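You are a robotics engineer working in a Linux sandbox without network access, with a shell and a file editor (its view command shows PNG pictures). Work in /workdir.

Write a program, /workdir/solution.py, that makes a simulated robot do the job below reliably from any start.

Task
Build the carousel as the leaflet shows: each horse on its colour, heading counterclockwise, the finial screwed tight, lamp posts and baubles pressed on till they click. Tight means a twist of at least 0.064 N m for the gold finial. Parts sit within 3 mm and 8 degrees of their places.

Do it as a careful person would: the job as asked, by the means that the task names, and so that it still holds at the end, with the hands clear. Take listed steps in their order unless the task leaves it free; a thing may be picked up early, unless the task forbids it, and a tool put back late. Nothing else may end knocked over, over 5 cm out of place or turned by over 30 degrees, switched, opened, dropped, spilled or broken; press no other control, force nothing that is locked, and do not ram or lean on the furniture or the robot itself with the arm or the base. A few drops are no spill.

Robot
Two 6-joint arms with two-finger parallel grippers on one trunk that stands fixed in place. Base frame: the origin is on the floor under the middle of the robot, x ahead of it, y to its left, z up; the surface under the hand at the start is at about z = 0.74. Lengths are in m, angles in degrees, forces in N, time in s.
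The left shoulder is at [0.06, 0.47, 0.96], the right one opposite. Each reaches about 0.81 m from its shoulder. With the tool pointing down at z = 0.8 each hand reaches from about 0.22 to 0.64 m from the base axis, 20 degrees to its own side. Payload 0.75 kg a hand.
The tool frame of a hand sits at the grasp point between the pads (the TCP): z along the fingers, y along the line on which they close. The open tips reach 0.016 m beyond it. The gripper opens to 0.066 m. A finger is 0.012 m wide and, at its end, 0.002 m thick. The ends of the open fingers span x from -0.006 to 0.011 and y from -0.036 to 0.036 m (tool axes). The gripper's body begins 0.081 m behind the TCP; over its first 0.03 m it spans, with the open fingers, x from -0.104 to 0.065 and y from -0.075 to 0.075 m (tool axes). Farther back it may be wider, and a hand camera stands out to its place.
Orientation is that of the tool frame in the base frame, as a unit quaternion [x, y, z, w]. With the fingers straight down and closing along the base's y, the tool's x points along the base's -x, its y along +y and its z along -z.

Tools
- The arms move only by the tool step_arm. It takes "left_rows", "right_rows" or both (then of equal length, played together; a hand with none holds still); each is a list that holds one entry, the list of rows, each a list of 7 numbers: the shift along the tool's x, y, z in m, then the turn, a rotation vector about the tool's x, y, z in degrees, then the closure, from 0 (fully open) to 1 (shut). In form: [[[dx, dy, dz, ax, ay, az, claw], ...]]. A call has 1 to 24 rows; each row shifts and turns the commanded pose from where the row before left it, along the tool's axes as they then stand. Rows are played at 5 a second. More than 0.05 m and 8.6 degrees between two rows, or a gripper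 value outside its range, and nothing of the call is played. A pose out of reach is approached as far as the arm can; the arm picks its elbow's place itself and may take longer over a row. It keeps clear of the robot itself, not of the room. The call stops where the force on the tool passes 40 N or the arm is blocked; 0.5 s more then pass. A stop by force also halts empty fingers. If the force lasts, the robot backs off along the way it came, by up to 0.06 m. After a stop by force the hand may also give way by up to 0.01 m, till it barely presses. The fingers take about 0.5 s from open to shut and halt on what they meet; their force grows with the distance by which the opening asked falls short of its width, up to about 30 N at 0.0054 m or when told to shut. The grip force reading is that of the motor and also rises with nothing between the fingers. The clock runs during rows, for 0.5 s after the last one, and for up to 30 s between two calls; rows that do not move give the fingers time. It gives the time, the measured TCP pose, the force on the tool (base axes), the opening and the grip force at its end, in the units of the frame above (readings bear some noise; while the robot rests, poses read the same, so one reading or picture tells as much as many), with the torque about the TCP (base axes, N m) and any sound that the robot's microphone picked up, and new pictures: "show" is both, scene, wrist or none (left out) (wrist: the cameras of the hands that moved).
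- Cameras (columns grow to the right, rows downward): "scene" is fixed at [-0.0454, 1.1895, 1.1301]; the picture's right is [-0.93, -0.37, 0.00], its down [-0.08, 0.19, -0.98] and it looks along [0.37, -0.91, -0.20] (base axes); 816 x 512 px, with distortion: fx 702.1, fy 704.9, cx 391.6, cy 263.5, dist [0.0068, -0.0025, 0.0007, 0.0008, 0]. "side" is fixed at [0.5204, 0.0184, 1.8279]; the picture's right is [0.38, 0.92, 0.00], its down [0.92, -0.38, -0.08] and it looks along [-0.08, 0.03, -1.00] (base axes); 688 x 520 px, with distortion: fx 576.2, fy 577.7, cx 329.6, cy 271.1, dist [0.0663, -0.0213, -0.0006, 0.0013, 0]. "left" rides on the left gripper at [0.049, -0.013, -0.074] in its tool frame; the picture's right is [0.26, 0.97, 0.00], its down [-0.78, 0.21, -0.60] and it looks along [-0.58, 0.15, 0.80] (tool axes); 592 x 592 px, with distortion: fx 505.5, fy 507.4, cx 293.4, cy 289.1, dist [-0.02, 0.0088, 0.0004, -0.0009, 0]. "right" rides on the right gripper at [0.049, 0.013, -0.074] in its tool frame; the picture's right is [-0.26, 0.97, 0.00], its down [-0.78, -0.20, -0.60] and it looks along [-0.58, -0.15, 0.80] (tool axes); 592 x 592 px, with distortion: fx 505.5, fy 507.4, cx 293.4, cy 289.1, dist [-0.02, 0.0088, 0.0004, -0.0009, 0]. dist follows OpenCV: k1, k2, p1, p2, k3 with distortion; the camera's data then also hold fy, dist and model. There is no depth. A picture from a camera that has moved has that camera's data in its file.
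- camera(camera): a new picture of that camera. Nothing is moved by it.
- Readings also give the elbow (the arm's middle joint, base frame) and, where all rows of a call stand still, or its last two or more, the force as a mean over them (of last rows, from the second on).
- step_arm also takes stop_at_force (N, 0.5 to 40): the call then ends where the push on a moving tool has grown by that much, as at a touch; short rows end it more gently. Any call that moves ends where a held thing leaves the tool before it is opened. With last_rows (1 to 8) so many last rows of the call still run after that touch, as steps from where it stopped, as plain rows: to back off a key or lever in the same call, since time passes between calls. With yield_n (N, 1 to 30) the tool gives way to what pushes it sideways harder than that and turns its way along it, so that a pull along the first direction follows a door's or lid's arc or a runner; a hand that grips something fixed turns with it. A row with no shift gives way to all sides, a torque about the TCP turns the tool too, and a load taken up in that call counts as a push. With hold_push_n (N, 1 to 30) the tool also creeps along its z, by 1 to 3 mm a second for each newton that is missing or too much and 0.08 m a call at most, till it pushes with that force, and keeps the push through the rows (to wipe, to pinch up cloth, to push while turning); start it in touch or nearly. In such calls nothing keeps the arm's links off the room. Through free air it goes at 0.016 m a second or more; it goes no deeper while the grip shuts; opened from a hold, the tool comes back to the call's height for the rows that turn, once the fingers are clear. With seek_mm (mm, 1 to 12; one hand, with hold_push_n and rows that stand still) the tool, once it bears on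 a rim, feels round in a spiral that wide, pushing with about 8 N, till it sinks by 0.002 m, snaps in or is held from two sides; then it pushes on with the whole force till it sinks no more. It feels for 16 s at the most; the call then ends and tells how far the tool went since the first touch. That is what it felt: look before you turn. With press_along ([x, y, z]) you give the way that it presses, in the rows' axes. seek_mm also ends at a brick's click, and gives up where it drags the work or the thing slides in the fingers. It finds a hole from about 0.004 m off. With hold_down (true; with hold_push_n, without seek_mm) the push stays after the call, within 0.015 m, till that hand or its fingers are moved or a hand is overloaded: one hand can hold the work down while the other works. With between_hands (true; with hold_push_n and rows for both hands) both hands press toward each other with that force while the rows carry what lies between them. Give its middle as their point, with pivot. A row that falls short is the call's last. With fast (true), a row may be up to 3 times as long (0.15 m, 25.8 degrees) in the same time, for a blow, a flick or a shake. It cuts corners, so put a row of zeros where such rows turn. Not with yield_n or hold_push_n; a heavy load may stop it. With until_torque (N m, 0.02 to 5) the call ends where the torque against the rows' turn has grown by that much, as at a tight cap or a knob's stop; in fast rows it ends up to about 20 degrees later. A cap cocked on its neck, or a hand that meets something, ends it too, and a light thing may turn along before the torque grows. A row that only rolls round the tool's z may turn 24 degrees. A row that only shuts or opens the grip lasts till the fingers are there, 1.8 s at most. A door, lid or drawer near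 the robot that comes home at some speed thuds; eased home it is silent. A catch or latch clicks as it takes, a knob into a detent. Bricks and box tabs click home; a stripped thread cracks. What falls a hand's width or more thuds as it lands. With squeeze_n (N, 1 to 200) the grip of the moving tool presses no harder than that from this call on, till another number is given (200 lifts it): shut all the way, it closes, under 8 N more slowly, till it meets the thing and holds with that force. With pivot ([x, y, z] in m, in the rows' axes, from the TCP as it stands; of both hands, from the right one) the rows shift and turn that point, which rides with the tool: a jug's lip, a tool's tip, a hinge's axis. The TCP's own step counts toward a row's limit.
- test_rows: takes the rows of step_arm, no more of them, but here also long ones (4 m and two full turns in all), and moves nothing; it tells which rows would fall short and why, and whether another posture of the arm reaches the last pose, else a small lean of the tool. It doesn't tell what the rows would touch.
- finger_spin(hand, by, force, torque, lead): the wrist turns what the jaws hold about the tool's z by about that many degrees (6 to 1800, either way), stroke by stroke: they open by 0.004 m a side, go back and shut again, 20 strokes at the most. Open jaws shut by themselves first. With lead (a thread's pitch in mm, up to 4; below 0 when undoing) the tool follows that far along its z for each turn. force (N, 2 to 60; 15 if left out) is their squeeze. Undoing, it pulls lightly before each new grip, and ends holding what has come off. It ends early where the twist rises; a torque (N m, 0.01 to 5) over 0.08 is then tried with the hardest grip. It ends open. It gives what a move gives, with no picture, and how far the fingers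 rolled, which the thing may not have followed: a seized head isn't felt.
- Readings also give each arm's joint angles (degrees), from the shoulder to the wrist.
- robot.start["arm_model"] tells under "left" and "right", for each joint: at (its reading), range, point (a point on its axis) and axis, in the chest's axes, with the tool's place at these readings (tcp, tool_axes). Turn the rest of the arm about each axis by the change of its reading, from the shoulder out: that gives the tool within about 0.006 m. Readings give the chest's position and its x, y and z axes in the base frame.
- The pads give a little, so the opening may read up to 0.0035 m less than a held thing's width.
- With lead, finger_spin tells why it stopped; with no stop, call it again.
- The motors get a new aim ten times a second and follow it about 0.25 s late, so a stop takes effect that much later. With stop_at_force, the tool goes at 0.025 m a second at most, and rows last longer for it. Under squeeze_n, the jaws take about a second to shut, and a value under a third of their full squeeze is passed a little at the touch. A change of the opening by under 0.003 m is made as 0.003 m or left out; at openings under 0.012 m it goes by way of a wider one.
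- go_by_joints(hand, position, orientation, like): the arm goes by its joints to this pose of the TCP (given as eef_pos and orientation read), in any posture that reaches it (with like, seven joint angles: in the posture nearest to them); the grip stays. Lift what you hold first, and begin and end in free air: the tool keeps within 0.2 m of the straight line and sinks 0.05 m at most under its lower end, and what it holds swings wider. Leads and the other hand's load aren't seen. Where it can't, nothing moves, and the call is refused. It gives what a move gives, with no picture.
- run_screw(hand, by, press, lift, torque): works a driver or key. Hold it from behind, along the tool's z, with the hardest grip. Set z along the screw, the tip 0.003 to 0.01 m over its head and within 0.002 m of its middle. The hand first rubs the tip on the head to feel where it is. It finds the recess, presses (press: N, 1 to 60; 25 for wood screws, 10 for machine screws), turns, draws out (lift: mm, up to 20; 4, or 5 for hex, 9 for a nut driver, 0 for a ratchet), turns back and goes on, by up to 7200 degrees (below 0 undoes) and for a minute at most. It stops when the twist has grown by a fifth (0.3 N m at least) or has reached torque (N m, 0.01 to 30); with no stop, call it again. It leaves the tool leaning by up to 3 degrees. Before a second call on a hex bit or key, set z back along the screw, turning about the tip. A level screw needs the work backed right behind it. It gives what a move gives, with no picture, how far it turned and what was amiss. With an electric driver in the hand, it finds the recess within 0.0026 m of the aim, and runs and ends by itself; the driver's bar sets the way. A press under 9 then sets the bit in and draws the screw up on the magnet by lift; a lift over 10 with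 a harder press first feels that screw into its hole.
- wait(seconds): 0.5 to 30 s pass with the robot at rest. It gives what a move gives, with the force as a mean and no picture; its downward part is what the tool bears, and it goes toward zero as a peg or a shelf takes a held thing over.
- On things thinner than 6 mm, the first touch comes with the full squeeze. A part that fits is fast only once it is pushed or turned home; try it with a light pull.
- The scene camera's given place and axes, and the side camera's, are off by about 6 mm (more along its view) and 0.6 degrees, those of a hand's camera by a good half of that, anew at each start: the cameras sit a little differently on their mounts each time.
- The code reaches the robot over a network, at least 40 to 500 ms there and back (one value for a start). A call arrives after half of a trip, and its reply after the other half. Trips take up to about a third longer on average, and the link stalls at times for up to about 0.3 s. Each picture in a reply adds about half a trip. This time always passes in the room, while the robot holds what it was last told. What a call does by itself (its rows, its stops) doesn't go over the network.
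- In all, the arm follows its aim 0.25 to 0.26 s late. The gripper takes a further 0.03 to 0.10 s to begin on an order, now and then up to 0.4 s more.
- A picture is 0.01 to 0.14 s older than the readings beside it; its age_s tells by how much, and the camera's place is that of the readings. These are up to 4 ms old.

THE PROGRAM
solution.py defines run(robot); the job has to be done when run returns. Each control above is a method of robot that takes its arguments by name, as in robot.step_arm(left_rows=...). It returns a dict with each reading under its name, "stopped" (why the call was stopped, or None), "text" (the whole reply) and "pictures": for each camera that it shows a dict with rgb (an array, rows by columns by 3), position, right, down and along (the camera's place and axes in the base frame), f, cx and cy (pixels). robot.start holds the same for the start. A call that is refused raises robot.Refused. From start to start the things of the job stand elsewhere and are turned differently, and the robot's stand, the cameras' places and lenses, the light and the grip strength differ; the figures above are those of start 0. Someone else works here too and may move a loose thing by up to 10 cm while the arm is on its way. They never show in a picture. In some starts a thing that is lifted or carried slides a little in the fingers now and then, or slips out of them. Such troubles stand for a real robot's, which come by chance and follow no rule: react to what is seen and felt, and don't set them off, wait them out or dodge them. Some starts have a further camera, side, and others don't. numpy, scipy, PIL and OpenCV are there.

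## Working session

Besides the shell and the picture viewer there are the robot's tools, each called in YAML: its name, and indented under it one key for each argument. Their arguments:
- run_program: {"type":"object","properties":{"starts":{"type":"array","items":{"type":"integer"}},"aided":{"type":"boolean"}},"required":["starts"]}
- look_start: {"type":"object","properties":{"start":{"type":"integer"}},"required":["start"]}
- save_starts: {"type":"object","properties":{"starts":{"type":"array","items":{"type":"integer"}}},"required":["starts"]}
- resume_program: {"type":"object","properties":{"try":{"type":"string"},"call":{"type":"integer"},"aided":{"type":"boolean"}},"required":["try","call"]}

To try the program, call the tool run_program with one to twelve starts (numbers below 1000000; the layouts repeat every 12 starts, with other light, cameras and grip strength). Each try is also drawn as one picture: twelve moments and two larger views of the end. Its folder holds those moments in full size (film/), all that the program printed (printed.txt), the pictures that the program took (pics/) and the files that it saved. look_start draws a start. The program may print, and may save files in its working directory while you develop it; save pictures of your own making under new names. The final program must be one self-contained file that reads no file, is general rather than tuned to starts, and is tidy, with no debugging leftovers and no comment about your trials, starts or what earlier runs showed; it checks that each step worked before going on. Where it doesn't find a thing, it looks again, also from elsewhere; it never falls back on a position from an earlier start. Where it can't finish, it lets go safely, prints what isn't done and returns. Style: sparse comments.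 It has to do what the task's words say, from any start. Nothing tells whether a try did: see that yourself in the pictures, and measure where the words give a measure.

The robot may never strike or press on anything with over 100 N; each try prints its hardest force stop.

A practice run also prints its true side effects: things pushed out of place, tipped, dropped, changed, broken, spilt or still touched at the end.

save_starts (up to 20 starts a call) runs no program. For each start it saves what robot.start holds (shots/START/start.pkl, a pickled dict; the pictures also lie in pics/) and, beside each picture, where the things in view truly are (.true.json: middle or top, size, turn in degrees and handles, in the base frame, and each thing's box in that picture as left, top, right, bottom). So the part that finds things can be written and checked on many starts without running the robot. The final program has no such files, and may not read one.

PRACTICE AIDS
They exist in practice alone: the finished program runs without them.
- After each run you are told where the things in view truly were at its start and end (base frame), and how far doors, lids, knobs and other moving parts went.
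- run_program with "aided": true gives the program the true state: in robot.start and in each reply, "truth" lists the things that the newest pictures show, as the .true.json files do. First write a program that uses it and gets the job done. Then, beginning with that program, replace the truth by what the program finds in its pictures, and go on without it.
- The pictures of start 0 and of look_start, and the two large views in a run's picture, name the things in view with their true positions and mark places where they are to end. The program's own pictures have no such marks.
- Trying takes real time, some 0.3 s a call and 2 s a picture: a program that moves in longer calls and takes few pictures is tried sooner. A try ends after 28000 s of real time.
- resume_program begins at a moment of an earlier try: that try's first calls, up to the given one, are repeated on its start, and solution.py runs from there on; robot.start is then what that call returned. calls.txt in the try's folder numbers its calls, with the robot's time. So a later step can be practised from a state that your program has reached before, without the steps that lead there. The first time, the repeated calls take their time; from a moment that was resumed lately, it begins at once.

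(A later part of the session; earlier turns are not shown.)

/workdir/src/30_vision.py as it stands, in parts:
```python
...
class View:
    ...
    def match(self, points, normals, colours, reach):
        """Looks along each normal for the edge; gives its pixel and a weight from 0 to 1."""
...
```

```bash
cd /workdir/dev; cat > t119.py <<'E'
import glob,re,numpy as np
rows=[]; np.set_printoptions(suppress=True,precision=1,linewidth=170)
for f in sorted(glob.glob('/workdir/runs/03[12378]_*/out.txt')):
    cur=[];kind=None;first=None
    for l in open(f):
        if 'BUILT' in l: break
        m=re.match(r'# step \d+ (\w+)',l)
        if m: kind=m[1]
        m=re.match(r'# line_up -> az (\S+) lean (\S+) roll \S+ (\w+)',l)
        if m: lu=int(m[1]),int(m[2]),m[3]
        m=re.match(r'\d+ t\d+ (\w+)/n3 (.) op([\d.]+) g(\d+) F\[(.*?)\] part \[(.*?)\] tilt \[(.*?)\]',l)
        if m:
            v=(np.array(m[5].split(),float),np.array(m[6].split(),float),np.r_[np.array(m[7].split(),float),0],m[2],int(m[4]))
            if m[1]=='sink': first=v; cur=[]
            if m[1]=='press': cur.append(v)
        if l.startswith('# press ->') and cur:
            if kind=='bauble':
                a=np.arctan2(first[1][1],first[1][0]); k=np.round(a/np.pi*2)*np.pi/2; R=np.array([[np.cos(k),np.sin(k),0],[-np.sin(k),np.cos(k),0],[0,0,1]])
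                rel=(lu[0]-np.degrees(k)+180)%360-180
                rows.append((len(cur)+('+1' not in l),np.degrees(k),rel,lu[1],lu[2]=='camover',*(R@(cur[0][1]-first[1])),*(R@cur[0][2])[:2],cur[0][4]))
                if len(cur)>3: print(f.split('/')[3][9:],len(cur),'+1' in l,first[3],'at%d'%np.degrees(k),'rel%d'%rel,*lu[1:],'g%d'%cur[0][4],'|',*[R@(c[1]-first[1]) for c in cur[:6:2]],'tilt',(R@first[2])[:2],(R@cur[-1][2])[:2])
            cur=[]
R=np.array(rows,float)
print(np.bincount(R[:,0].astype(int)))
for lo,hi in((0,20),(20,36),(36,50),(50,65),(65,90)):
    S=R[(R[:,3]>=lo)&(R[:,3]<hi)]; print(lo,hi,len(S),(S[:,0]>3).mean().round(2),(S[:,0]>1).mean().round(2))
for lo,hi in((0,45),(45,90),(90,135),(135,181)):
    S=R[(abs(R[:,2])>=lo)&(abs(R[:,2])<hi)]; print('rel',lo,hi,len(S),(S[:,0]>3).mean().round(2),(S[:,0]>1).mean().round(2))
for k in(0,90,180,270):
    S=R[R[:,1]%360==k]; print('at',k,len(S),(S[:,0]>3).mean().round(2),(S[:,0]>1).mean().round(2))
E
python3 t119.py | sed 's/  */ /g; s/\[ /[/g'
```

```text
111 5 False l at90 rel-111 48 camover g33 | [3.2 -2.5 -5.3] [2.8 -3.9 -5.8] [3.3 -4.5 -6.8] tilt [-0.1 -0. ] [-0.9 0.4]
111 4 True r at0 rel58 32 camover g33 | [-0.5 0.4 -0.3] [1.4 -2.5 -1.8] tilt [0. 0.3] [0.1 0.1]
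114 6 False l at-180 rel117 22 camover g25 | [1.3 -0. -0.7] [3. -0.3 -1.6] [3.7 0.4 -2.3] tilt [0.1 0.1] [-0.4 0.2]
128 14 False l at90 rel-147 24 camover g33 | [2.6 -1.4 -1.7] [3. -1.3 -1.8] [3. -1.5 -1.7] tilt [0.2 0.2] [-0.2 -0.1]
128 7 True r at0 rel80 77 camover g33 | [1.6 -1.2 -2.7] [1.9 -1.4 -3.1] [2.1 -1.3 -3.6] tilt [-0.6 0. ] [0.5 -1.2]
132 4 True l at-90 rel55 22 camunder g33 | [-0.5 -1.6 -2.5] [0.2 -1.7 -3.6] tilt [-0.1 0.2] [0.2 0.2]
133 6 False r at0 rel4 35 camover g31 | [1.2 0.9 -0.6] [1.9 0.9 -0.8] [1.9 0.8 -0.9] tilt [-0.1 0.1] [-0.4 -0.1]
146 6 False l at90 rel164 33 camover g27 | [1.8 -0.1 -1.6] [2.1 0.2 -2.2] [2.3 0.1 -2.4] tilt [0. -0.1] [0. -0.5]
149 4 True l at90 rel176 53 camover g30 | [1. 0. -4.6] [1.4 -1. -4.9] tilt [0.1 0.6] [0.2 -0.7]
149 4 False r at0 rel74 52 camover g29 | [-0.8 -0.9 -2.1] [2.5 -6.1 -5.2] tilt [0. 0.1] [0.7 0. ]
152 5 True r at0 rel64 47 camunder g33 | [2.9 -4.9 -3.8] [2.8 -5.6 -4.7] [2.9 -4.9 -5.3] tilt [-0.1 0. ] [0.3 0. ]
153 4 True l at90 rel171 52 camover g30 | [1.3 0. -1. ] [2.5 0.1 -2.4] tilt [0. -0.1] [-0.5 -0.6]
155 6 False r at-90 rel81 75 camover g33 | [2.5 0.8 -2.6] [1.9 1.2 -2.7] [2.2 1. -3. ] tilt [-0.2 0. ] [-0.6 -0.3]
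157 6 False l at180 rel87 77 camover g33 | [1.4 -0.5 -0.7] [1.1 -1. -1.9] [1.1 -1.3 -2.2] tilt [-0.1 0.1] [-1. -0.1]
159 6 False l at90 rel-105 63 camover g33 | [0.4 0.1 -1.4] [0.5 0.1 -1.8] [0.8 0. -2.1] tilt [-0.3 -0.2] [-0.4 -0. ]
165 6 False r at-90 rel90 33 camover g33 | [0.5 2.1 -1.3] [1. 3.1 -1.4] [2. 4. -2.4] tilt [-0.3 0.4] [-0.5 -0.2]
167 4 True r at0 rel83 75 camover g28 | [2. -2.2 -2.1] [2.8 -1.6 -2.5] tilt [-0.2 0.2] [0.7 -0.5]
167 4 True r at90 rel-85 31 camover g28 | [1.3 1.6 -1.1] [1.2 2.7 -1.3] tilt [-0.3 -0.2] [0.3 -0.3]
167 6 False r at-90 rel165 78 camover g28 | [1.2 0.8 -1.6] [1.5 0.4 -2.1] [1.2 0.6 -2.2] tilt [0. 0.] [0.5 0.7]
[0 127 60 14 6 2 1 9 0 0 0 0 0 0 0 1]
0 20 11 0.0 0.27
20 36 44 0.18 0.45
36 50 48 0.04 0.31
50 65 57 0.07 0.49
65 90 60 0.08 0.45
rel 0 45 4 0.25 0.75
rel 45 90 108 0.08 0.44
rel 90 135 40 0.1 0.3
rel 135 181 68 0.07 0.44
at 0 55 0.11 0.47
at 90 56 0.12 0.48
at 180 54 0.04 0.35
at 270 55 0.07 0.38
```

```bash
cd /workdir; wc -l src/*.py; cat src/85_fitting.py
```

```text
   111 src/10_core.py
   185 src/20_shapes.py
   253 src/30_vision.py
   309 src/40_arm.py
   186 src/50_room.py
    40 src/60_deck.py
   232 src/62_parts.py
   193 src/64_grips.py
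   102 src/66_raking.py
   248 src/70_bench.py
   176 src/80_hands.py
   300 src/85_fitting.py
   219 src/90_builder.py
  2554 total

# ---------------------------------------------------------------- fitting parts

AIM_SPOTS = combos(*[np.arange(-2, 2.01, 0.1) * MM] * 2).T
TENON_TURNS = np.array([0, 0, 3, -3, 5.5, -5.5]) * DEG
PINCH_FORCES, THUMB_FORCES = (6, 9, 12, 15, 18, 18), np.minimum(np.arange(6, 48, 3), 28)
THUMB_BITE, THREAD = 8.4 * MM, 6 * MM
FINIAL_OPENING, FINIAL_SQUEEZE, FINIAL_TORQUE = FINIAL.width + FINGER_ROOM, 20, 0.09


class Seat:
    """The place of a part on the deck, or on the part that carries it."""

    def __init__(self, offset, carrier=None):
        self.offset, self.carrier = offset, carrier

    @property
    def base(self):
        return (self.carrier.shape, self.carrier.pose) if self.carrier else DECK_IN_PLACE

    @property
    def pose(self):
        return self.base[1] @ self.offset


class Fitter(Hands):
    """Sets parts into their seats with one hand while the other hand's camera watches."""

    def watch_posts(self, watcher, points):
        """Postures from which the free arm's camera sees these points, their costs and the costs of pairing them."""
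        worker, middle = self.other(watcher), points.mean(0)
        drops = np.linspace(0, worker.part.kind.mouth + LINE_UP, 3) if worker.part else [0]
        hanging = [(shape, raised(pose, -drop)) for shape, pose in limbs(worker) + burden(worker) for drop in drops]
        terrain = Terrain(self.scenery, self.things(), hanging)
        q, sights, cost = viewpoints(watcher, middle, (0.15, 0.18, 0.22, 0.27), terrain, 22 * MM)
        eyes, blockers = (watcher.tool(q) @ watcher.mount)[:, :3, 3], self.things() + limbs(worker)
        hidden = np.mean([cast(p, unit(eyes - p), blockers)[0] < norm(eyes - p, axis=1) for p in points], 0)
        cost = 0.3 * cost + 8 * hidden + 10 * norm(eyes - middle, axis=1) + 8 * (sights[:, 2] + 0.5) ** 2
        level = unit(sights[:, :2])
        return q, cost, 4 * (level @ level.T) ** 2 + 0.1 * norm(q - q[:, None], axis=2)

    def witness(self, watcher):
        view = watcher.look()
        view.screens += limbs(self.other(watcher))[:3]
        view.cover([])
        return view

    def place_canopy(self, canopy, pose):
        for part in (*self.those(FITTED, BAUBLE), canopy):
            part.pose = pose @ inv(canopy.pose) @ part.pose

    def register(self, views, seat):
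        """Sets the poses of these views right by the thing that bears the seat."""
        if seat.carrier and seat.carrier.kind is CANOPY:
            pose, quality = self.measure(seat.carrier, seat.carrier.pose, views, (1, 1, 0.3, 1, 1, 5))
            if quality < 0.25:
                raise Trouble("the canopy is not to be seen in its place")
            self.place_canopy(seat.carrier, pose)
        shape, pose = seat.base
        others = [thing for thing in self.things() if thing[0] is not shape] + sum(map(burden, self.arms), [])
        stiffness = np.diag(np.repeat([1 / (1.5 * MM), 1 / (0.5 * DEG)], 3) ** 2)
        for view in views:
            seen = fit_shape(shape, pose, [view], lambda p: (stiffness, gap(p, pose)), others, (10, 6, 4, 3, 2, 2))[0]
            view.pose = pose @ inv(seen) @ view.pose
            view.screens = [(screen, pose @ inv(seen) @ place) for screen, place in view.screens]
        return views

    def watch(self, watcher, points, seat):
        """Two views of these points from different sides."""
        self.open_wide(watcher)
        q, cost, pairing = self.watch_posts(watcher, points)
        partners = (cost + pairing).min(1, initial=np.inf)
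        first = self.move_to_best(watcher, q, cost + partners + 1e-3 * norm(q - watcher.q, axis=1))
        view = self.witness(watcher)
        self.move_to_best(watcher, q, cost + pairing[first])
        return self.register([view, self.witness(watcher)], seat)

    def approach(self, arm, seat):
        kind = arm.part.kind
        cost, _, goal = best_pose(arm, seat.pose[None], self.terrain(), 2 * MM, rise=kind.mouth + LINE_UP)
        if not np.isfinite(cost):
            raise Trouble(f"the {kind.name} cannot be brought to its place in this grip")
        self.hover(arm, raised(goal, kind.mouth) @ inv(arm.hold))

    def line_up(self, arm, seat):
        """Holds the part just over its seat and has the other hand measure how it sits; gives its goal."""
        part, mouth = arm.part, arm.part.kind.mouth
        arm.glide(raised(facing(part.kind.period, arm.held(), seat.pose), mouth + LINE_UP) @ inv(arm.hold))
        views = self.watch(self.other(arm), apply(seat.pose, [(0, 0, mouth + z * MM) for z in (0, 12, 24)]), seat)
        if not self.refit_hold(arm, views, lambda start: self.measure(part, start, views)):
            raise Trouble(f"the {part.kind.name} does not sit well in the hand")
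        if part.kind in COLUMNS:
            arm.hold = inv(arm.tool()) @ self.square_up(part, arm.held(), views)
        return facing(part.kind.period, arm.held(), seat.pose)

    def peck(self, arm, goal):
        """Sets the part lightly on the likeliest spots, one after the other, till it sinks in.

        The finial is set down only once, as its thread could catch on the way to the next spot."""
        kind, foot = arm.part.kind, arm.hold[:3, 3]
        mouth, depth = raised(goal, kind.mouth), np.clip(0.45 * kind.mouth, 2.8 * MM, 4.5 * MM)
        bite = min(0.76 * depth, 0.6 * kind.mouth)
        arm.poise(raised(mouth, 4 * MM) @ inv(arm.hold), foot, 0.8 * MM, 3)
        odds, drift = bell(AIM_SPOTS, 0.5 * MM), np.zeros(2)
        for angle in [0] if kind is FINIAL else TENON_TURNS * (kind in COLUMNS):
            spot = AIM_SPOTS[cv2.GaussianBlur(odds.reshape(41, 41), (0, 0), 3).argmax()]
            arm.land(shift(*spot - drift, -depth) @ mouth @ turn(Z, angle) @ inv(arm.hold))
            offset = (arm.held() - mouth)[:3, 3]
            if -bite - 0.2 * MM < offset[2] < 2.2 * MM - depth:
                arm.play([arm.aim + arm.give(1.5 * DOWN, foot)] * 2)
            if (arm.held() - mouth)[2, 3] < -bite:
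                return True
            drift += 0.4 * (offset[:2] - spot)
            odds *= 1 - 0.9 * bell(AIM_SPOTS - offset[:2], 0.33 * MM)
        return False

    def enter(self, arm, seat):
        """Gets the part into its seat, as far as it goes without force; gives the pose that it has when home."""
        kind = arm.part.kind
        self.approach(arm, seat)
        for _ in range(6):
            goal = self.line_up(arm, seat)
            if norm(gap(arm.held(), goal)[3:]) > 7 * DEG:
                arm.lift(LINE_UP)
                self.approach(arm, seat)
            elif self.peck(arm, goal):
                views, held = self.register([self.witness(self.other(arm))], seat), arm.held()
                pose, quality = refine(kind, held, views, self.things(), anchored(kind, held, (1, 1, 3, 4, 4, 1)))
                goal = facing(0, held, shift(*(held - goal)[:2, 3]) @ goal)
                entered = quality > 0.3 and (pose - seat.pose)[2, 3] < max(kind.mouth - 1.2 * MM, 1.2 * MM)
                if entered and self.sink(arm, goal):
                    return goal
        raise Trouble(f"the {kind.name} does not go in")

    def sink(self, arm, goal):
        """Slides a part down into its seat; False if it sticks."""
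        for height in np.arange(0, arm.part.kind.mouth, 12 * MM)[::-1]:
            arm.glide(raised(goal, height) @ inv(arm.hold), pace=4 * MM)
            if (arm.held() - goal)[2, 3] > height + 12 * MM:
                break
        arm.play([arm.aim + arm.give(2 * DOWN, arm.hold[:3, 3])] * 2)
        return (arm.held() - goal)[2, 3] < 5 * MM

    def clicked(self):
        return any(arm.clicked for arm in self.arms)

    def hush(self):
        for arm in self.arms:
            arm.clicked = False

    def press(self, arm, point, floor, forces, centring):
        """Presses with a point of the tool, force after force, till there is a click or it sinks to the place `floor`.

        `centring` is the share of its sideways drift that is made good each time, so that a tall part does not jam."""
        aim = arm.aim
        with suppress(Trouble):
            for force in forces:
                offset = apply(arm.tool(), [point])[0] - floor
                if self.clicked() or offset[2] < 0:
                    break
                aim = aim + centring * (arm.joints(shift(*-offset[:2]) @ arm.tool(), arm.q) - arm.q)
                arm.play([aim + arm.give(force * DOWN, point)] * 2)

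    def thumb(self, part, forces, centring, drag=0.0):
        """Presses on a part's top with the fingertips and draws it along by `drag`."""
        top, opening = raised(part.pose, 2 * part.shape.middle[2] - MM), part.kind.width - THUMB_BITE
        corners = shift(*PAD_END) @ shift(-5.5 * MM * np.clip(SLANTS / (25 * DEG), -1, 1))
        tools = top @ SPINS @ inv(corners @ turn(Y, np.pi - SLANTS))[:, None]
        costs = np.array([effort(arm, tools, self.terrain(part), opening) for arm in self.arms]) + 3 * SLANT_COSTS[:, None]
        if not np.isfinite(costs.min()):
            raise Trouble(f"no hand gets at the top of the {part.kind.name}")
        side, slant, spin = np.unravel_index(costs.argmin(), costs.shape)
        arm, point = self.arms[side], corners[slant, :3, 3]
        arm.rest(2, part.kind.width + FINGER_ROOM)
        self.hover(arm, tools[slant, spin])
        seen, quality = self.measure(part, part.pose, [self.witness(arm)], (2, 2, 0.7, 1, 1, 1))
        tool = shift(*(seen - part.pose)[:3, 3] * (quality > 0.35)) @ tools[slant, spin]
        arm.rest(4, opening)
        arm.poise(raised(tool, 6 * MM), point, 0.8 * MM)
        arm.land(raised(tool, -3 * MM))
        self.press(arm, point, apply(tool, [point])[0] + 10 * MM * DOWN + drag, forces, centring)
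        arm.slacken()
        arm.lift(HOVER)

    def view_of(self, part, seat, watcher=None):
        watcher = watcher or max(self.arms, key=lambda arm: norm(arm.tool()[:2, 3] - part.pose[:2, 3]))
        return self.watch(watcher, apply(part.pose, part.shape.points[:5]), seat)

    def inspect(self, part, seat):
        """Measures a part that has been let go; gives how far it is from its seat, as a nudge."""
        views = self.view_of(part, seat)
        part.pose, quality = self.measure(part, part.pose, views, (1.5, 1.5, 2, 4, 4, 5))
        if quality < 0.35:
            part.state = MISSING
            raise Trouble(f"the {part.kind.name} is not in its place")
        if part.kind is LOWER:
            part.pose = self.square_up(part, part.pose, views)
        middle = shift(*part.shape.middle)
        return gap(facing(part.kind.period, part.pose, seat.pose) @ middle, part.pose @ middle)

    @contextmanager
    def astride(self, arm, tool, opening):
        """Brings the open fingers down about a fitted part, and afterwards takes them off it whatever has happened."""
        arm.rest(2, opening)
        self.hover(arm, tool)
        arm.poise(raised(tool, 8 * MM), PAD_END, 1.5 * MM, 3)
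        arm.land(tool)
        arm.confirm(tool, 3 * MM)
        try:
            yield
        finally:
            arm.rest(2, opening, squeeze_n=200)
            arm.lift(HOVER)

    def true_up(self, lead, tolerance):
        """Turns the canopy lightly by its hub till it is square with the deck, but for this lead."""
        canopy = self.those(FITTED, CANOPY)[0]
        for _ in range(3):
            self.view_of(canopy, Seat(np.eye(4), canopy))
            angle = wrap(lead - np.arctan2(*canopy.pose[1::-1, 0]), CANOPY.period)
            if abs(angle) < tolerance:
                break
            cost, arm, tool, opening = best_grip(canopy, self.arms, self.terrain(canopy), SLANT_COSTS[:, None])
            if not np.isfinite(cost):
                raise Trouble("no hand gets at the canopy's hub")
            with self.astride(arm, tool, opening):
                arm.rest(8, 0, squeeze_n=5)
                arm.glide(canopy.pose @ turn(Z, angle) @ inv(canopy.pose) @ tool)
            self.place_canopy(canopy, canopy.pose @ turn(Z, angle))

    def lean(self, horse):
        """How far the top of a fitted horse's pole stands ahead of its foot, as a shift."""
        watcher, seat = self.nearer(horse.middle), Seat(upright(horse.pose))
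        self.park(self.other(watcher))
        views = self.view_of(horse, seat, watcher)
        self.single_out(horse, views)
        pose, quality = best_fit(self.measure(horse, seat.pose @ turn(Y, tilt * DEG), views, (1.5, 1.5, 1, 3, 3, 3))
                                 for tilt in (0, 5))
        heading = seat.pose[:3, 0]
        return 2 * horse.shape.middle[2] * (pose[:3, 2] @ heading) * heading * (quality > 0.35)

    def stand_up(self, horse):
        """Rights a horse that leans in its socket: the canopy is pressed lightly onto its pole and drawn back."""
        for _ in range(4):
            lean = self.lean(horse)
            if norm(lean) < 4.5 * MM:
                return
            self.hush()
            bauble = min(self.those(FITTED, BAUBLE), key=lambda part: norm(part.middle - horse.middle))
            self.thumb(bauble, [4] * 6, 0.5, -lean)
            self.true_up(0, 2 * DEG)
        raise Trouble(f"the {horse.kind.name} leans")

    def screw(self, finial, seat):
        """Turns the finial down till it withstands the torque."""
        terrain, home = self.terrain(finial), raised(upright(seat.pose), -THREAD)
        arm, tools = max(((arm, longest_stroke(arm, raised(home, 2 * MM), hold, terrain))
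                          for hold in holds(FINIAL)[::-1] for arm in self.arms), key=lambda stroke: len(stroke[1]))
        if len(tools) < 5:
            raise Trouble("no hand can turn the finial")
        with self.astride(arm, raised(tools[0], finial.pose[2, 3] - home[2, 3]), FINIAL_OPENING):
            self.wind(arm, finial, home, tools)

    def resistance(self, arm, tools):
        """Turns the hand through these poses; gives the mean torque that it then bears."""
        arm.glide(*tools)
        torques = [arm.wrench[5]]
        for _ in range(2):
            arm.rest()
            torques.append(arm.wrench[5])
        return np.mean(torques)

    def wind(self, arm, finial, home, tools):
        """Turns stroke by stroke, first with open fingers, till the torque twice in a row is well over that of free turning.

        The last strokes are short, as the fingers slide on the tight finial and would then lever it aside."""
        free, firm, short = [], 0, 0
        for count in range(8 * len(SPINS) // len(tools) + 40):
            pose, quality = self.measure(finial, finial.pose, [self.witness(arm)], (1.5, 1.5, 2, 2, 2, 2))
            if quality < 0.35:
                raise Trouble("the finial is not to be seen")
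            left, idle = np.clip(pose[2, 3] - home[2, 3], 0, THREAD), count < 3
            finial.pose, stroke = raised(home, left), raised(tools, left - MM)
            short += bool(short or left < 0.9 * MM)
            if not idle:
                arm.rest(4, 0, squeeze_n=FINIAL_SQUEEZE + max(short - 28, 0))
                if abs(arm.opening - 23 * MM) > 2.4 * MM:
                    raise Trouble("the fingers have missed the finial")
            torque = self.resistance(arm, stroke[1:4])
            firm = firm + 1 if not idle and torque > np.percentile(free, 70) + FINIAL_TORQUE else 0
            if firm >= 2 and left < 1.5 * MM:
                return
            if idle or not (short or firm):
                free.append(torque)
            if idle or short or firm:
                stroke = stroke[:4]
            arm.glide(*stroke[4:])
            arm.rest(2, FINIAL_OPENING, squeeze_n=200)
            arm.glide(*raised(stroke[::-1], MM))
        raise Trouble("the finial does not get tight")
```

```bash
cd /workdir; cat src/90_builder.py; cat dev/stub_full.py; cat dev/stub_x38.py
```

```text
# ---------------------------------------------------------------- the leaflet

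QUARTERS = turn(Z, np.arange(4) * 90 * DEG)
# The canopy is set a little ahead, as screwing the finial down takes it along.
CANOPY_LEAD = 2.5 * DEG
# The kind of part, the kind that carries it and its pose on that.
STEPS = [*((POST, None, QUARTERS[k] @ shift(47 * MM, 47 * MM)) for k in (0, 3, 1, 2)),
         *((HORSES[k], None, QUARTERS[k] @ shift(48 * MM, 0, -10 * MM) @ QUARTERS[1]) for k in (0, 1, 3, 2)),
         (LOWER, None, shift(z=-10 * MM)),
         (UPPER, LOWER, shift(z=40 * MM)),
         (CANOPY, UPPER, shift(z=50 * MM) @ turn(Z, CANOPY_LEAD)),
         (FINIAL, CANOPY, shift(z=46 * MM + THREAD)),
         *((BAUBLE, CANOPY, QUARTERS[k] @ shift(54 * MM, 0, 21.7 * MM)) for k in (0, 1, 3, 2))]
AWKWARD = 7


def built_before(kind):
    """The (shape, pose) pairs of all that will stand when the last part of this kind is fetched."""
    last = max(index for index, step in enumerate(STEPS) if step[0] is kind)
    things, poses = [DECK_IN_PLACE], {None: np.eye(4)}
    for fitted, carrier, offset in STEPS[:last]:
        poses[fitted] = poses[carrier] @ offset
        things.append((fitted.shape, poses[fitted]))
    return things


class Builder(Fitter):
    """Works through the leaflet's steps."""

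    def __init__(self, robot):
        super().__init__(robot)
        self.done = 0

    def grip_cost(self, part, terrain=None):
        return best_grip(part, self.arms, terrain or self.terrain(part))[0]

    def move_aside(self, part):
        _, arm, tool, opening = best_grip(part, self.arms, self.terrain(part))
        if self.grasp(arm, part, tool, opening):
            self.set_aside(arm)

    def push(self, arm, stroke):
        """Lowers the part in the hand to one pose, slides it to another and back, and lifts it."""
        self.carry(arm, stroke[0])
        start, end = stroke @ inv(arm.hold)
        arm.poise(raised(start, 6 * MM), arm.hold[:3, 3], 1.5 * MM, 3)
        arm.land(start)
        arm.confirm(start, 4 * MM)
        arm.glide(end, pace=4 * MM)
        arm.glide(raised(start, MM), pace=8 * MM)
        arm.lift(HOVER)

    def rake(self, part):
        """Pushes a part that no hand gets at into the open, with the foot of a horse."""
        horses = [horse for horse in self.those(LOOSE, *HORSES) if horse is not part and self.grip_cost(horse) < AWKWARD]
        if not horses:
            raise Trouble(f"no hand gets at the {part.kind.name}")
        base = self.nearer(part.middle).base[:2, 3]
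        horse, arm = min(horses, key=lambda h: abs(norm(h.middle[:2] - base) - 0.45) - h.pose[2, 2]), None
        for _ in range(14):
            terrain = self.terrain(part, horse)
            strokes, shifts, costs = Raking(part, self.arms, terrain).pushes(horse.shape)
            totals = costs + [(efforts(horse.kind, stroke, self.arms, terrain, RELEASE_ROOM).mean(1)
                               + SLANT_COSTS[:, None]).min() for stroke in strokes]
            if not np.isfinite(totals).any():
                raise Trouble(f"the {part.kind.name} cannot be pushed")
            if arm:
                as_held = costs + effort(arm, strokes @ inv(arm.hold), terrain, arm.opening).mean(1)
                if as_held.min() < totals.min() + 3.5:
                    totals = as_held
                else:
                    self.set_aside(arm)
                    arm = None
            index = totals.argmin()
            arm = arm or self.fetch(horse, strokes[index])
            self.push(arm, strokes[index])
            part.pose, part.state = shift(*shifts[index]) @ part.pose, MISSING
            self.find()
            if part.state != LOOSE or self.grip_cost(part) < AWKWARD - 2:
                break
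        self.set_aside(arm)

    def open_up(self, part):
        """Makes a part easier to get at, by moving a neighbour that is in the way or else by raking it out."""
        neighbours = [p for p in self.those(LOOSE) if p is not part and self.grip_cost(p) < AWKWARD]
        cost, _, tool, opening = best_grip(part, self.arms, self.terrain(part, *neighbours))
        if cost < AWKWARD:
            blockers = [p for p in neighbours
                        if not Terrain(self.scenery - 1, [(p.shape, p.pose)]).clears(tool[None], opening, 5 * MM)]
        else:
            blockers = [p for p in neighbours if norm(p.middle - part.middle) < 0.1 and not p.moves]
        if blockers:
            self.move_aside(min(blockers, key=lambda p: norm(p.middle - part.middle)))
        else:
            self.rake(part)

    def make_way(self):
        """Brings those parts into the open that would be hard to get at once the carousel is growing."""
        for _ in range(24):
            shut_in = [part for part in self.those(LOOSE)
                       if part.kind not in (POST, *HORSES) and remote(part.middle, self.arms)
                       or self.grip_cost(part, Terrain(self.scenery, built_before(part.kind))) > AWKWARD]
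            if not shut_in:
                return
            cost, part = min(((self.grip_cost(part), part) for part in shut_in), key=lambda option: option[0])
            if cost < AWKWARD:
                self.move_aside(part)
            else:
                self.open_up(part)

    def choose(self, kind):
        """The loose part of this kind that is easiest to take."""
        for _ in range(4):
            parts = self.those(LOOSE, kind)
            if not parts:
                raise Trouble(f"no {kind.name} is to be found")
            cost, part = min(((self.grip_cost(part), part) for part in parts), key=lambda option: option[0])
            if np.isfinite(cost):
                return part
            self.open_up(part)
        raise Trouble(f"no hand gets at the {kind.name}")

    def set_in(self, kind, seat):
        """Fetches a part and leaves it in its seat."""
        part = self.choose(kind)
        if kind in COLUMNS:
            self.examine(part)
        arm = self.fetch(part, seat.pose[None])
        self.hush()
        goal = self.enter(arm, seat)
        if kind in (POST, BAUBLE):
            with suppress(NoWay):
                self.move(self.other(arm), PARKED)
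            self.press(arm, arm.hold[:3, 3], goal[:3, 3] + (3 if kind is POST else 6) * MM * DOWN, PINCH_FORCES,
                       0.6 * (kind is POST))
        self.let_go(arm, part, facing(kind.period, goal, seat.pose), FITTED)
        return part

    def step(self, kind, carrier, offset):
        """Does one step of the leaflet, or what is left of it, and checks it."""
        if kind is FINIAL:
            self.true_up(CANOPY_LEAD, 3 * DEG)
        seat = Seat(offset, carrier and self.those(FITTED, carrier)[0])
        there = [part for part in self.those(FITTED, kind) if norm((part.pose - seat.pose)[:3, 3]) < 0.02]
        part = there[0] if there else self.set_in(kind, seat)
        if kind in (POST, BAUBLE) and self.clicked():
            return
        miss = self.inspect(part, seat)
        if kind is CANOPY:
            miss[5] = 0
        if kind is FINIAL:
            miss[2] = max(miss[2], 0)
        if norm(miss[:3]) > 2.6 * MM or norm(miss[3:]) > 4.5 * DEG:
            part.state = LOOSE
            raise Trouble(f"the {kind.name} does not sit well")
        if kind is FINIAL:
            self.screw(part, seat)
        elif kind in (POST, BAUBLE):
            self.thumb(part, THUMB_FORCES, 1 if kind is POST else 0.5)
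            if not self.clicked():
                raise Trouble(f"the {kind.name} does not click")
            part.pose = seat.pose

    def recover(self):
        """Lifts the hands out of the work, empties them and looks for what is missing."""
        for arm in self.arms:
            if np.abs(arm.q - PARKED).max() > 6 * DEG:
                arm.lift(HOVER / 2 + (arm.part.kind.mouth if arm.part else 0))
        for arm in self.arms:
            if arm.part:
                self.set_aside(arm)

    def persist(self, job, *arguments, tries=12):
        for arm in self.arms:
            arm.mishaps = []
        for attempt in range(1, tries + 1):
            try:
                if attempt > 1:
                    self.recover()
                    self.find()
                return job(*arguments)
            except Trouble as trouble:
                print(f"Trouble: {trouble}.")
                if attempt == tries:
                    raise

    def build(self):
        self.survey()
        self.persist(self.make_way)
        for step in STEPS[self.done:]:
            # The fingers work between the horses for the columns, so these are checked again before they are roofed in.
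            rechecks = [earlier for earlier in STEPS if step[0] is CANOPY and earlier[0] in HORSES]
            for arguments in (*rechecks, step):
                self.persist(self.step, *arguments)
            self.done += 1
        self.persist(self.true_up, 0, 2 * DEG)
        for horse in self.those(FITTED, *HORSES):
            self.persist(self.stand_up, horse, tries=2)

    def withdraw(self):
        """Empties the hands and takes them clear."""
        if any(arm.part for arm in self.arms):
            self.recover()
        for arm in sorted(self.arms, key=lambda arm: -norm(arm.tool()[:2, 3])):
            self.park(arm)


def run(robot):
    builder = Builder(robot)
    try:
        builder.build()
        outcome = "The carousel is built."
    except Exception as trouble:
        undone = [kind.name for kind, _, _ in STEPS[builder.done:]] or ["the last check"]
        outcome = f"Giving up: {trouble}. Not done: {', '.join(undone)}."
    with suppress(Trouble, robot.Refused):
        builder.persist(builder.withdraw, tries=3)
    print(outcome)
import sys,os
sys.path.insert(0,'/workdir/dev')
from h import *
def run(robot):
    go(robot,cap=20,wall=9000)
import sys,os
sys.path.insert(0,'/workdir/dev')
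from h import *
import lib
def job(b):
    n=int(os.getcwd().split('start')[-1])
    bg=lib.best_grip; used=[0]
    def bg2(part,arms,terrain,ahead=0.0,onward=(.5,.5)):
        if part.kind in HORSES and part.pose[2,2]<.8 and not part.moves and np.ndim(ahead)>2 and used[0]<2:
            r=bg(part,arms,terrain,ahead+30,onward)
            if r[0]<30: used[0]+=1; lib.ev('FORCED odd grip'); return r
        return bg(part,arms,terrain,ahead,onward)
    lib.best_grip=bg2
    b.build(); lib.ev('BUILT ck=%.1f'%save_ck(b,''))
    H=b.those(FITTED,*HORSES)
    def over(h): return min(b.those(FITTED,BAUBLE),key=lambda p:norm(p.middle-h.middle))
    def hard(h,c):
        p=over(h); b.view_of(p,Seat(np.eye(4),b.those(FITTED,CANOPY)[0])); b.hush(); lib.ev('HARD %s c%.1f'%(short(h.kind),c)); b.thumb(p,THUMB_FORCES[:7],c)
    for k in range(3): b.persist(hard,H[(n+k)%4],.5*((k+n//4)%2),tries=2)
    b.persist(b.true_up,0,2*DEG)
    def tip(h):
        b.hush(); lib.ev('TIP '+short(h.kind)); b.thumb(over(h),[4]*6,.5,11*MM*h.pose[:3,0]); b.true_up(0,2*DEG)
    for k in range(2):
        h=H[(n+2*k+n//4*k)%4]; b.persist(tip,h,tries=2); b.persist(b.stand_up,h,tries=1)
    b.withdraw()
def run(robot):
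    go(robot,cap=20,wall=7000,job=job)
```

```bash
cd /workdir; cat src/40_arm.py
```

```text
# ---------------------------------------------------------------- arms

UPPER_ARM, FOREARM, HAND = np.array([0.06, 0, 0.3]), 0.3, 0.1997
STRAIGHT_ELBOW = np.arctan2(UPPER_ARM[0], UPPER_ARM[2])
JOINT_LOW = np.array([-175, -104, 2, -175, -105, -175]) * DEG
JOINT_HIGH = np.array([175, 73, 178, 175, 126, 175]) * DEG
FULL_OPENING, PAD_END, PAD_HALF = 66 * MM, np.array([2.5, 0, 16]) * MM, 6 * MM
FRICTION = np.array([0.26, 0.85, 0.42, 0.15, 0.18, 0.3]) * DEG
COMPLIANCE = np.array([0.38, 0.29, 0.25, 0.5, 0.34, 1.75]) * DEG
JITTER = np.array([0.08, 0.2, 0.25, 0.3, 0.25, 0.3]) * DEG
RUNWAY, RUNWAY_TILTS = 9 * MM, combos(*[(-2, -1, 0, 1, 2)] * 3).T * DEG
SHOULDER, JOINT_WEIGHTS = np.eye(6)[1], np.array([1, 1, 0.8, 0.35, 0.35, 0.2])
PARKED = np.array([0, -17, 110, 0, 85, 0]) * DEG
WORKPLACE = shift(0.52, 0, 0.79)
# Spread of the joint zeros, of the camera on its bracket and of the shoulder's place beside the deck.
ERROR_SPREAD = np.r_[[2.5 * DEG] * 6, [3.5 * MM] * 3, [0.4 * DEG] * 3, 0.05, 0.05, 0.012, 0.7 * DEG, 0.7 * DEG, 3 * DEG]
READING_SPREAD = np.r_[[0.15 * MM] * 3, [0.045 * DEG] * 3]


def links(q):
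    """Frames of the upper arm, the forearm and the tool, seen from the shoulder."""
    q = np.moveaxis(q, -1, 0)
    upper = turn(Z, q[0]) @ turn(Y, q[1])
    fore = upper @ shift(*UPPER_ARM) @ turn(Y, q[2])
    return upper, fore, fore @ shift(z=FOREARM) @ turn(Z, q[3]) @ turn(Y, q[4]) @ turn(Z, q[5]) @ shift(z=HAND)


def angles(tool, near=None):
    """The joint angles of tool poses seen from the shoulder, with the wrist posture nearest to `near`."""
    wrist = tool[..., :3, 3] - HAND * tool[..., :3, 2]
    span, upper = norm(wrist, axis=-1), norm(UPPER_ARM)
    waist = np.arctan2(wrist[..., 1], wrist[..., 0])
    slope = np.arccos(wrist[..., 2] / span)
    lift = slope - np.arccos(np.clip((upper ** 2 + span ** 2 - FOREARM ** 2) / (2 * upper * span), -1, 1))
    droop = slope + np.arccos(np.clip((FOREARM ** 2 + span ** 2 - upper ** 2) / (2 * FOREARM * span), -1, 1))
    lift = lift - np.arctan2(UPPER_ARM[0], UPPER_ARM[2])
    rest = turn(Y, -droop) @ turn(Z, -waist) @ tool
    q = np.stack([waist, lift, droop - lift, np.arctan2(rest[..., 1, 2], rest[..., 0, 2]),
                  np.arccos(np.clip(rest[..., 2, 2], -1, 1)), np.arctan2(rest[..., 2, 1], -rest[..., 2, 0])], -1)
    flipped = wrap(q * (1, 1, 1, 1, -1, 1) + (0, 0, 0, np.pi, 0, np.pi))
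    if near is None:
        flip = np.abs(q[..., 3]) > 110 * DEG
    else:
        flip = np.abs(wrap(flipped - near)).sum(-1) < np.abs(wrap(q - near)).sum(-1)
    return np.where(flip[..., None], flipped, q)


def sag(q):
    """How far the soft joints hang beyond their command under the arm's own weight."""
    upper, fore, tool = links(q)
    hand = 0.1 * tool[..., :3, 2] - 0.03 * tool[..., :3, 0]
    outward = np.stack([np.cos(q[..., 0]), np.sin(q[..., 0]), 0 * q[..., 0]], -1)
    elbow, forearm, reach = ((v * outward).sum(-1) for v in (fore[..., :3, 3], FOREARM * fore[..., :3, 2], hand))
    moment = np.cross(hand, (0, 0, -1))
    pitch = (fore @ turn(Z, q[..., 3]))[..., :3, 1]
    return DEG * np.stack([0 * elbow, 3.8 * elbow + 1.5 * forearm + 0.5 * reach, 1.9 * forearm + 1.5 * reach,
                           4 * (moment * fore[..., :3, 2]).sum(-1), 2.5 * (moment * pitch).sum(-1),
                           5 * (moment * tool[..., :3, 2]).sum(-1)], -1)


def jacobian(q, point):
    """Shift and turn of a point on the tool (in tool axes) per radian of each joint."""
    poses = links(q + 1e-6 * np.eye(7, 6, -1))[2] @ shift(*point)
    return np.array([gap(poses[0], pose) for pose in poses[1:]]).T / 1e-6


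def joint_room(q):
    return np.minimum(q - JOINT_LOW, JOINT_HIGH - q).min(-1)


def strain(q):
    """A cost for awkward postures, infinite where the arm cannot work."""
    room, bend, pitch = joint_room(q) / DEG, q[..., 2] / DEG, np.abs(q[..., 4]) / DEG
    cost = sum(most * np.clip((soft - value) / (soft - hard), 0, None) ** 2 + np.where(value < hard, np.inf, 0)
               for value, hard, soft, most in ((room, 5, 14, 1), (bend, 29, 52, 1.5), (pitch, 13, 40, 3)))
    return cost + np.where(np.abs(q[..., 0]) > 100 * DEG, np.inf, 0)


class Arm:
    """One arm: its calibration against the deck and its moves. Joint angles q are as read."""

    def __init__(self, robot, side):
        self.robot, self.side = robot, side
        sign = 1 if side == "right" else -1
        self.signs = np.array([sign, 1, 1, sign, 1, sign])
        self.shoulder = shift(*np.add(robot.start["chest position"], robot.start["arm_model"][side]["point"][1]))
        self.whites, self.mishaps, self.clicked = [], [], False
        self.note(robot.start)
        self.aim, self.bias, self.claw = self.q - sag(self.q), np.zeros(6), 0.0
        self.command = links(self.aim)[2]
        self.bracket = inv(self.shoulder @ links(self.q)[2]) @ View(robot.start["pictures"][side]).read
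        self.stand = inv(WORKPLACE) @ self.shoulder
        self.errors, self.sightings = np.zeros(18), []
        self.part = self.hold = self.run = None

    def note(self, reply):
        def read(name):
            return np.array(reply[f"{self.side}_{name}"], float)

        tool = frame(Rotation.from_quat(read("orientation")).as_matrix(), read("eef_pos"))
        joints = np.delete(read("joint angles"), 2) * DEG * self.signs
        self.q, self.locked = angles(inv(self.shoulder) @ tool, joints), joints[2] < STRAIGHT_ELBOW
        self.wrench, self.opening = np.r_[read("contact_force"), read("moment")], float(read("opening"))
        self.reply = reply
        self.clicked |= "snap" in str(reply.get("heard"))

    @property
    def base(self):
        return self.stand @ twist(self.errors[12:])

    @property
    def mount(self):
        return self.bracket @ twist(self.errors[6:12])

    def tool(self, q=None):
        return self.base @ links((self.q if q is None else q) + self.errors[:6])[2]

    def held(self):
        return self.tool() @ self.hold

    def joints(self, tool, near=None):
        return angles(inv(self.base) @ tool, near) - self.errors[:6]

    def cost(self, q):
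        """A cost for awkward postures and for those near one that has failed."""
        return strain(q + self.errors[:6]) + sum(3 * bell((q - bad) * JOINT_WEIGHTS, 8 * DEG) for bad in self.mishaps)

    def cameras(self, q, errors):
        return self.stand @ twist(errors[12:]) @ links(q + errors[:6])[2] @ self.bracket @ twist(errors[6:12])

    def calibrate(self, q, camera, firmness):
        """Takes in one more measured camera pose and fits the arm's errors to all of them."""
        spread = inv(firmness) + np.diag(READING_SPREAD ** 2)
        self.sightings.append((q, camera, np.linalg.cholesky(inv(spread)).T))
        qs, cameras, weights = (np.array(v) for v in zip(*self.sightings))

        def misses(errors):
            return (weights @ gap(cameras, self.cameras(qs, errors))[..., None])[..., 0]

        trust = np.ones(len(qs))
        for _ in range(5):
            now = misses(self.errors)
            slopes = np.stack([misses(self.errors + step) - now for step in 1e-5 * np.diag(ERROR_SPREAD)], -1) / 1e-5
            slopes, now = (slopes * trust[:, None, None]).reshape(-1, 18), (now * trust[:, None]).ravel()
            self.errors = self.errors - ERROR_SPREAD * np.linalg.solve(
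                slopes.T @ slopes + np.eye(18), slopes.T @ now + self.errors / ERROR_SPREAD)
            trust = 1 / np.sqrt(1 + (misses(self.errors) ** 2).sum(1) / 40)
        return norm(misses(self.errors)[-1])

    def send(self, aim):
        """Commands a posture, to be reached by the joints; False if the robot refuses."""
        tool = self.shoulder @ links(aim)[2]
        try:
            self.note(self.robot.go_by_joints(hand=self.side, position=tool[:3, 3].tolist(),
                                              orientation=Rotation.from_matrix(tool[:3, :3]).as_quat().tolist(),
                                              like=np.insert(aim * self.signs / DEG, 2, 0).tolist()))
        except self.robot.Refused:
            return False
        self.aim, self.command, self.bias = aim, links(aim)[2], np.zeros(6)
        return True

    def swing(self, q):
        """Goes by the joints, straight to this posture; False if the robot refuses."""
        sent = self.send(q - sag(q) + FRICTION * np.clip((q - self.q) / FRICTION, -1, 1))
        if sent:
            self.take_stock()
        return sent

    def unlock(self):
        """Frees an elbow that has gone past straight: high up, with the wrist folded to its stop, it has to bend."""
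        high = np.r_[self.q[0], min(self.q[1], 20 * DEG), self.q[2:]]
        folded = [np.r_[high[:2], bend * DEG, 0, JOINT_HIGH[4], high[5]] for bend in (12, 25, 50)]
        for aim in (*np.linspace(self.q, high, 3)[1:], *np.linspace(high, folded[0], 4)[1:-1], *folded):
            self.send(aim)

    def take_stock(self):
        """Raises Trouble if the last move lost the part, was stopped or locked the elbow."""
        stop, part = self.reply["stopped"], self.part
        if stop:
            self.aim, self.command = self.q, links(self.q)[2]
        if part and (self.opening < MM or "left the tool" in str(stop)):
            part.pose, part.state, self.part = self.held(), MISSING, None
            raise Trouble(f"the {part.kind.name} slipped out of the hand")
        if stop:
            self.mishaps.append(self.q)
            raise Trouble(f"the {self.side} arm was stopped")
        if self.locked:
            self.mishaps.append(self.aim)
            self.unlock()
            raise Trouble(f"the {self.side} elbow went past straight")

    def play(self, aims, opening=None, **options):
        """Plays these commanded postures, one a row."""
        if opening is not None:
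            self.claw = float(np.clip(1 - opening / FULL_OPENING, 0, 1))
        path = [self.aim]
        for aim in aims:
            if np.abs(aim - path[-1]).max() > 60 * DEG:
                raise Trouble(f"the {self.side} arm cannot follow that path")
            for pieces in itertools.count(1):
                postures = np.linspace(path[-1], aim, pieces + 1)
                steps = gap(links(postures[:-1])[2], links(postures[1:])[2])
                if (norm(steps.reshape(-1, 2, 3), axis=2) < (0.045, 8.3 * DEG)).all():
                    break
            path += list(postures[1:])
        for first in range(1, len(path), 24):
            rows = []
            for self.aim in path[first:first + 24]:
                step = untwist(inv(self.command) @ links(self.aim)[2])
                shifted, turned = step[:3].round(4), (step[3:] / DEG).round(2)
                self.command = self.command @ twist(np.r_[shifted, turned * DEG])
                rows.append([*shifted.tolist(), *turned.tolist(), self.claw])
            self.note(self.robot.step_arm(**{f"{self.side}_rows": [rows]}, **options))
            cut_short = re.search(r"out of reach.*?row (\d+)", self.reply["text"])
            if cut_short:
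                self.aim = np.mean(path[:first + int(cut_short[1])][-2:], 0)
                self.command = links(self.aim)[2]
                self.mishaps.append(self.q)
            self.take_stock()
            if cut_short:
                break

    def rest(self, rows=1, opening=None, **options):
        self.play([self.aim] * rows, opening, **options)

    def course(self, tools, pace):
        """Commands that take the tool straight through these poses, allowing for sag and friction."""
        aims, start, q = [], self.tool(), self.q
        drag = np.clip((self.aim - self.bias - q + sag(q)) / FRICTION, -1, 1)
        for tool in tools:
            step = gap(start, tool)
            count = int(max(norm(step[:3]) / pace, norm(step[3:]) / (7.7 * DEG))) + 1
            for share in np.arange(1, count + 1) / count:
                before, q = q, self.joints(nudged(start, step * share), q)
                drag = np.clip(drag + (q - before) / (0.06 * DEG), -1, 1)
                aims.append(q - sag(q) + FRICTION * drag + self.bias)
            start = tool
        return aims

    def glide(self, *tools, pace=0.02, **options):
        self.play(self.course(tools, pace), **options)

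    def slacken(self, **options):
        """Takes all push off the tool."""
        self.play([self.q - sag(self.q)], **options)

    def motions(self, point):
        """How a point of the tool moves per radian of each joint."""
        return self.base[:3, :3] @ jacobian(self.q + self.errors[:6], point)[:3]

    def give(self, force, point):
        """The change of command that makes a point of the tool push with this force."""
        return COMPLIANCE * (force @ self.motions(point))

    def land(self, tool, **options):
        """Rises and comes down on this pose with every joint sliding, so that friction acts alike each time."""
        q, drag = self.joints(tool, self.q), FRICTION * np.sign(self.run)
        here, there = self.q - sag(self.q) - drag, q - sag(q) + self.bias
        top = there - drag - 2 * self.run
        end = there + drag
        self.play([here, here - self.run / 2, top, top, end - 1.5 * self.run, end - self.run, end, end], **options)

    def confirm(self, tool, slack):
        """Raises Trouble unless the fingertips have got this near to a pose."""
        if norm(apply(self.tool() - tool, [PAD_END])) > slack:
            self.mishaps.append(self.joints(tool, self.q))
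            raise Trouble(f"the {self.side} hand falls short")

    def poise(self, tool, point, tolerance, tries=4):
        """Lands on a pose in free air till a point of the tool is near enough, learning how far the joints fall short."""
        q, place = self.joints(tool, self.q), tool @ shift(*point)
        tops = [nudged(place, np.r_[0, 0, RUNWAY, tilt]) for tilt in RUNWAY_TILTS]
        runs = q - self.joints(np.array(tops) @ shift(*-point), q)
        merits = (np.abs(runs) / JITTER).min(1) - np.abs(runs).max(1) // (8 * DEG)
        self.run = runs[(merits + np.minimum(joint_room(q - 2 * runs) / DEG - 3, 0)).argmax()]
        for attempt in range(tries):
            self.land(tool)
            self.confirm(tool, 13 * MM)
            self.bias = self.bias + (q - self.q) / (1.2 + attempt)
            if norm(apply(self.tool(), [point])[0] - place[:3, 3]) < tolerance:
                break

    def lift(self, height, pace=0.02):
        """Goes straight up, drawing in where the arm would be stretched too far, or else by the shoulder alone."""
        tool = raised(self.tool(), height)
        inward = unit(np.r_[(self.base - tool)[:2, 3], 0])
        tools = shift(*np.outer(inward, np.arange(0, height, 3 * MM))) @ tool
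        aims = self.course([tools[np.argmax(self.joints(tools, self.q)[:, 2] + self.errors[2] > 22 * DEG)]], pace)
        if np.abs(np.diff([self.aim, *aims], axis=0)).max() > 30 * DEG or joint_room(aims[-1]) < 0:
            aims = [self.aim - SHOULDER * (2 * height + 2 * FRICTION)]
        self.play(aims)

    def locate(self, view):
        """Gives a view of this arm its camera's pose and the fingers that stand in it."""
        tool = self.tool(view.q)
        view.pose = tool @ self.mount
        view.screens = [(FINGER, tool @ shift(y=view.opening / 2)), (FINGER_MATE, tool @ shift(y=-view.opening / 2))]

    def look(self):
        self.rest(show="wrist")
        view = View(self.reply["pictures"][self.side])
        view.arm, view.q, view.opening = self, self.q, self.opening
        self.locate(view)
        white = view.white_point()
        if white is not None and self.part is None:
            self.whites.append(white)
        view.classify(np.median(self.whites or [(4.9, 4.85, 4.8)], 0))
        return view
```

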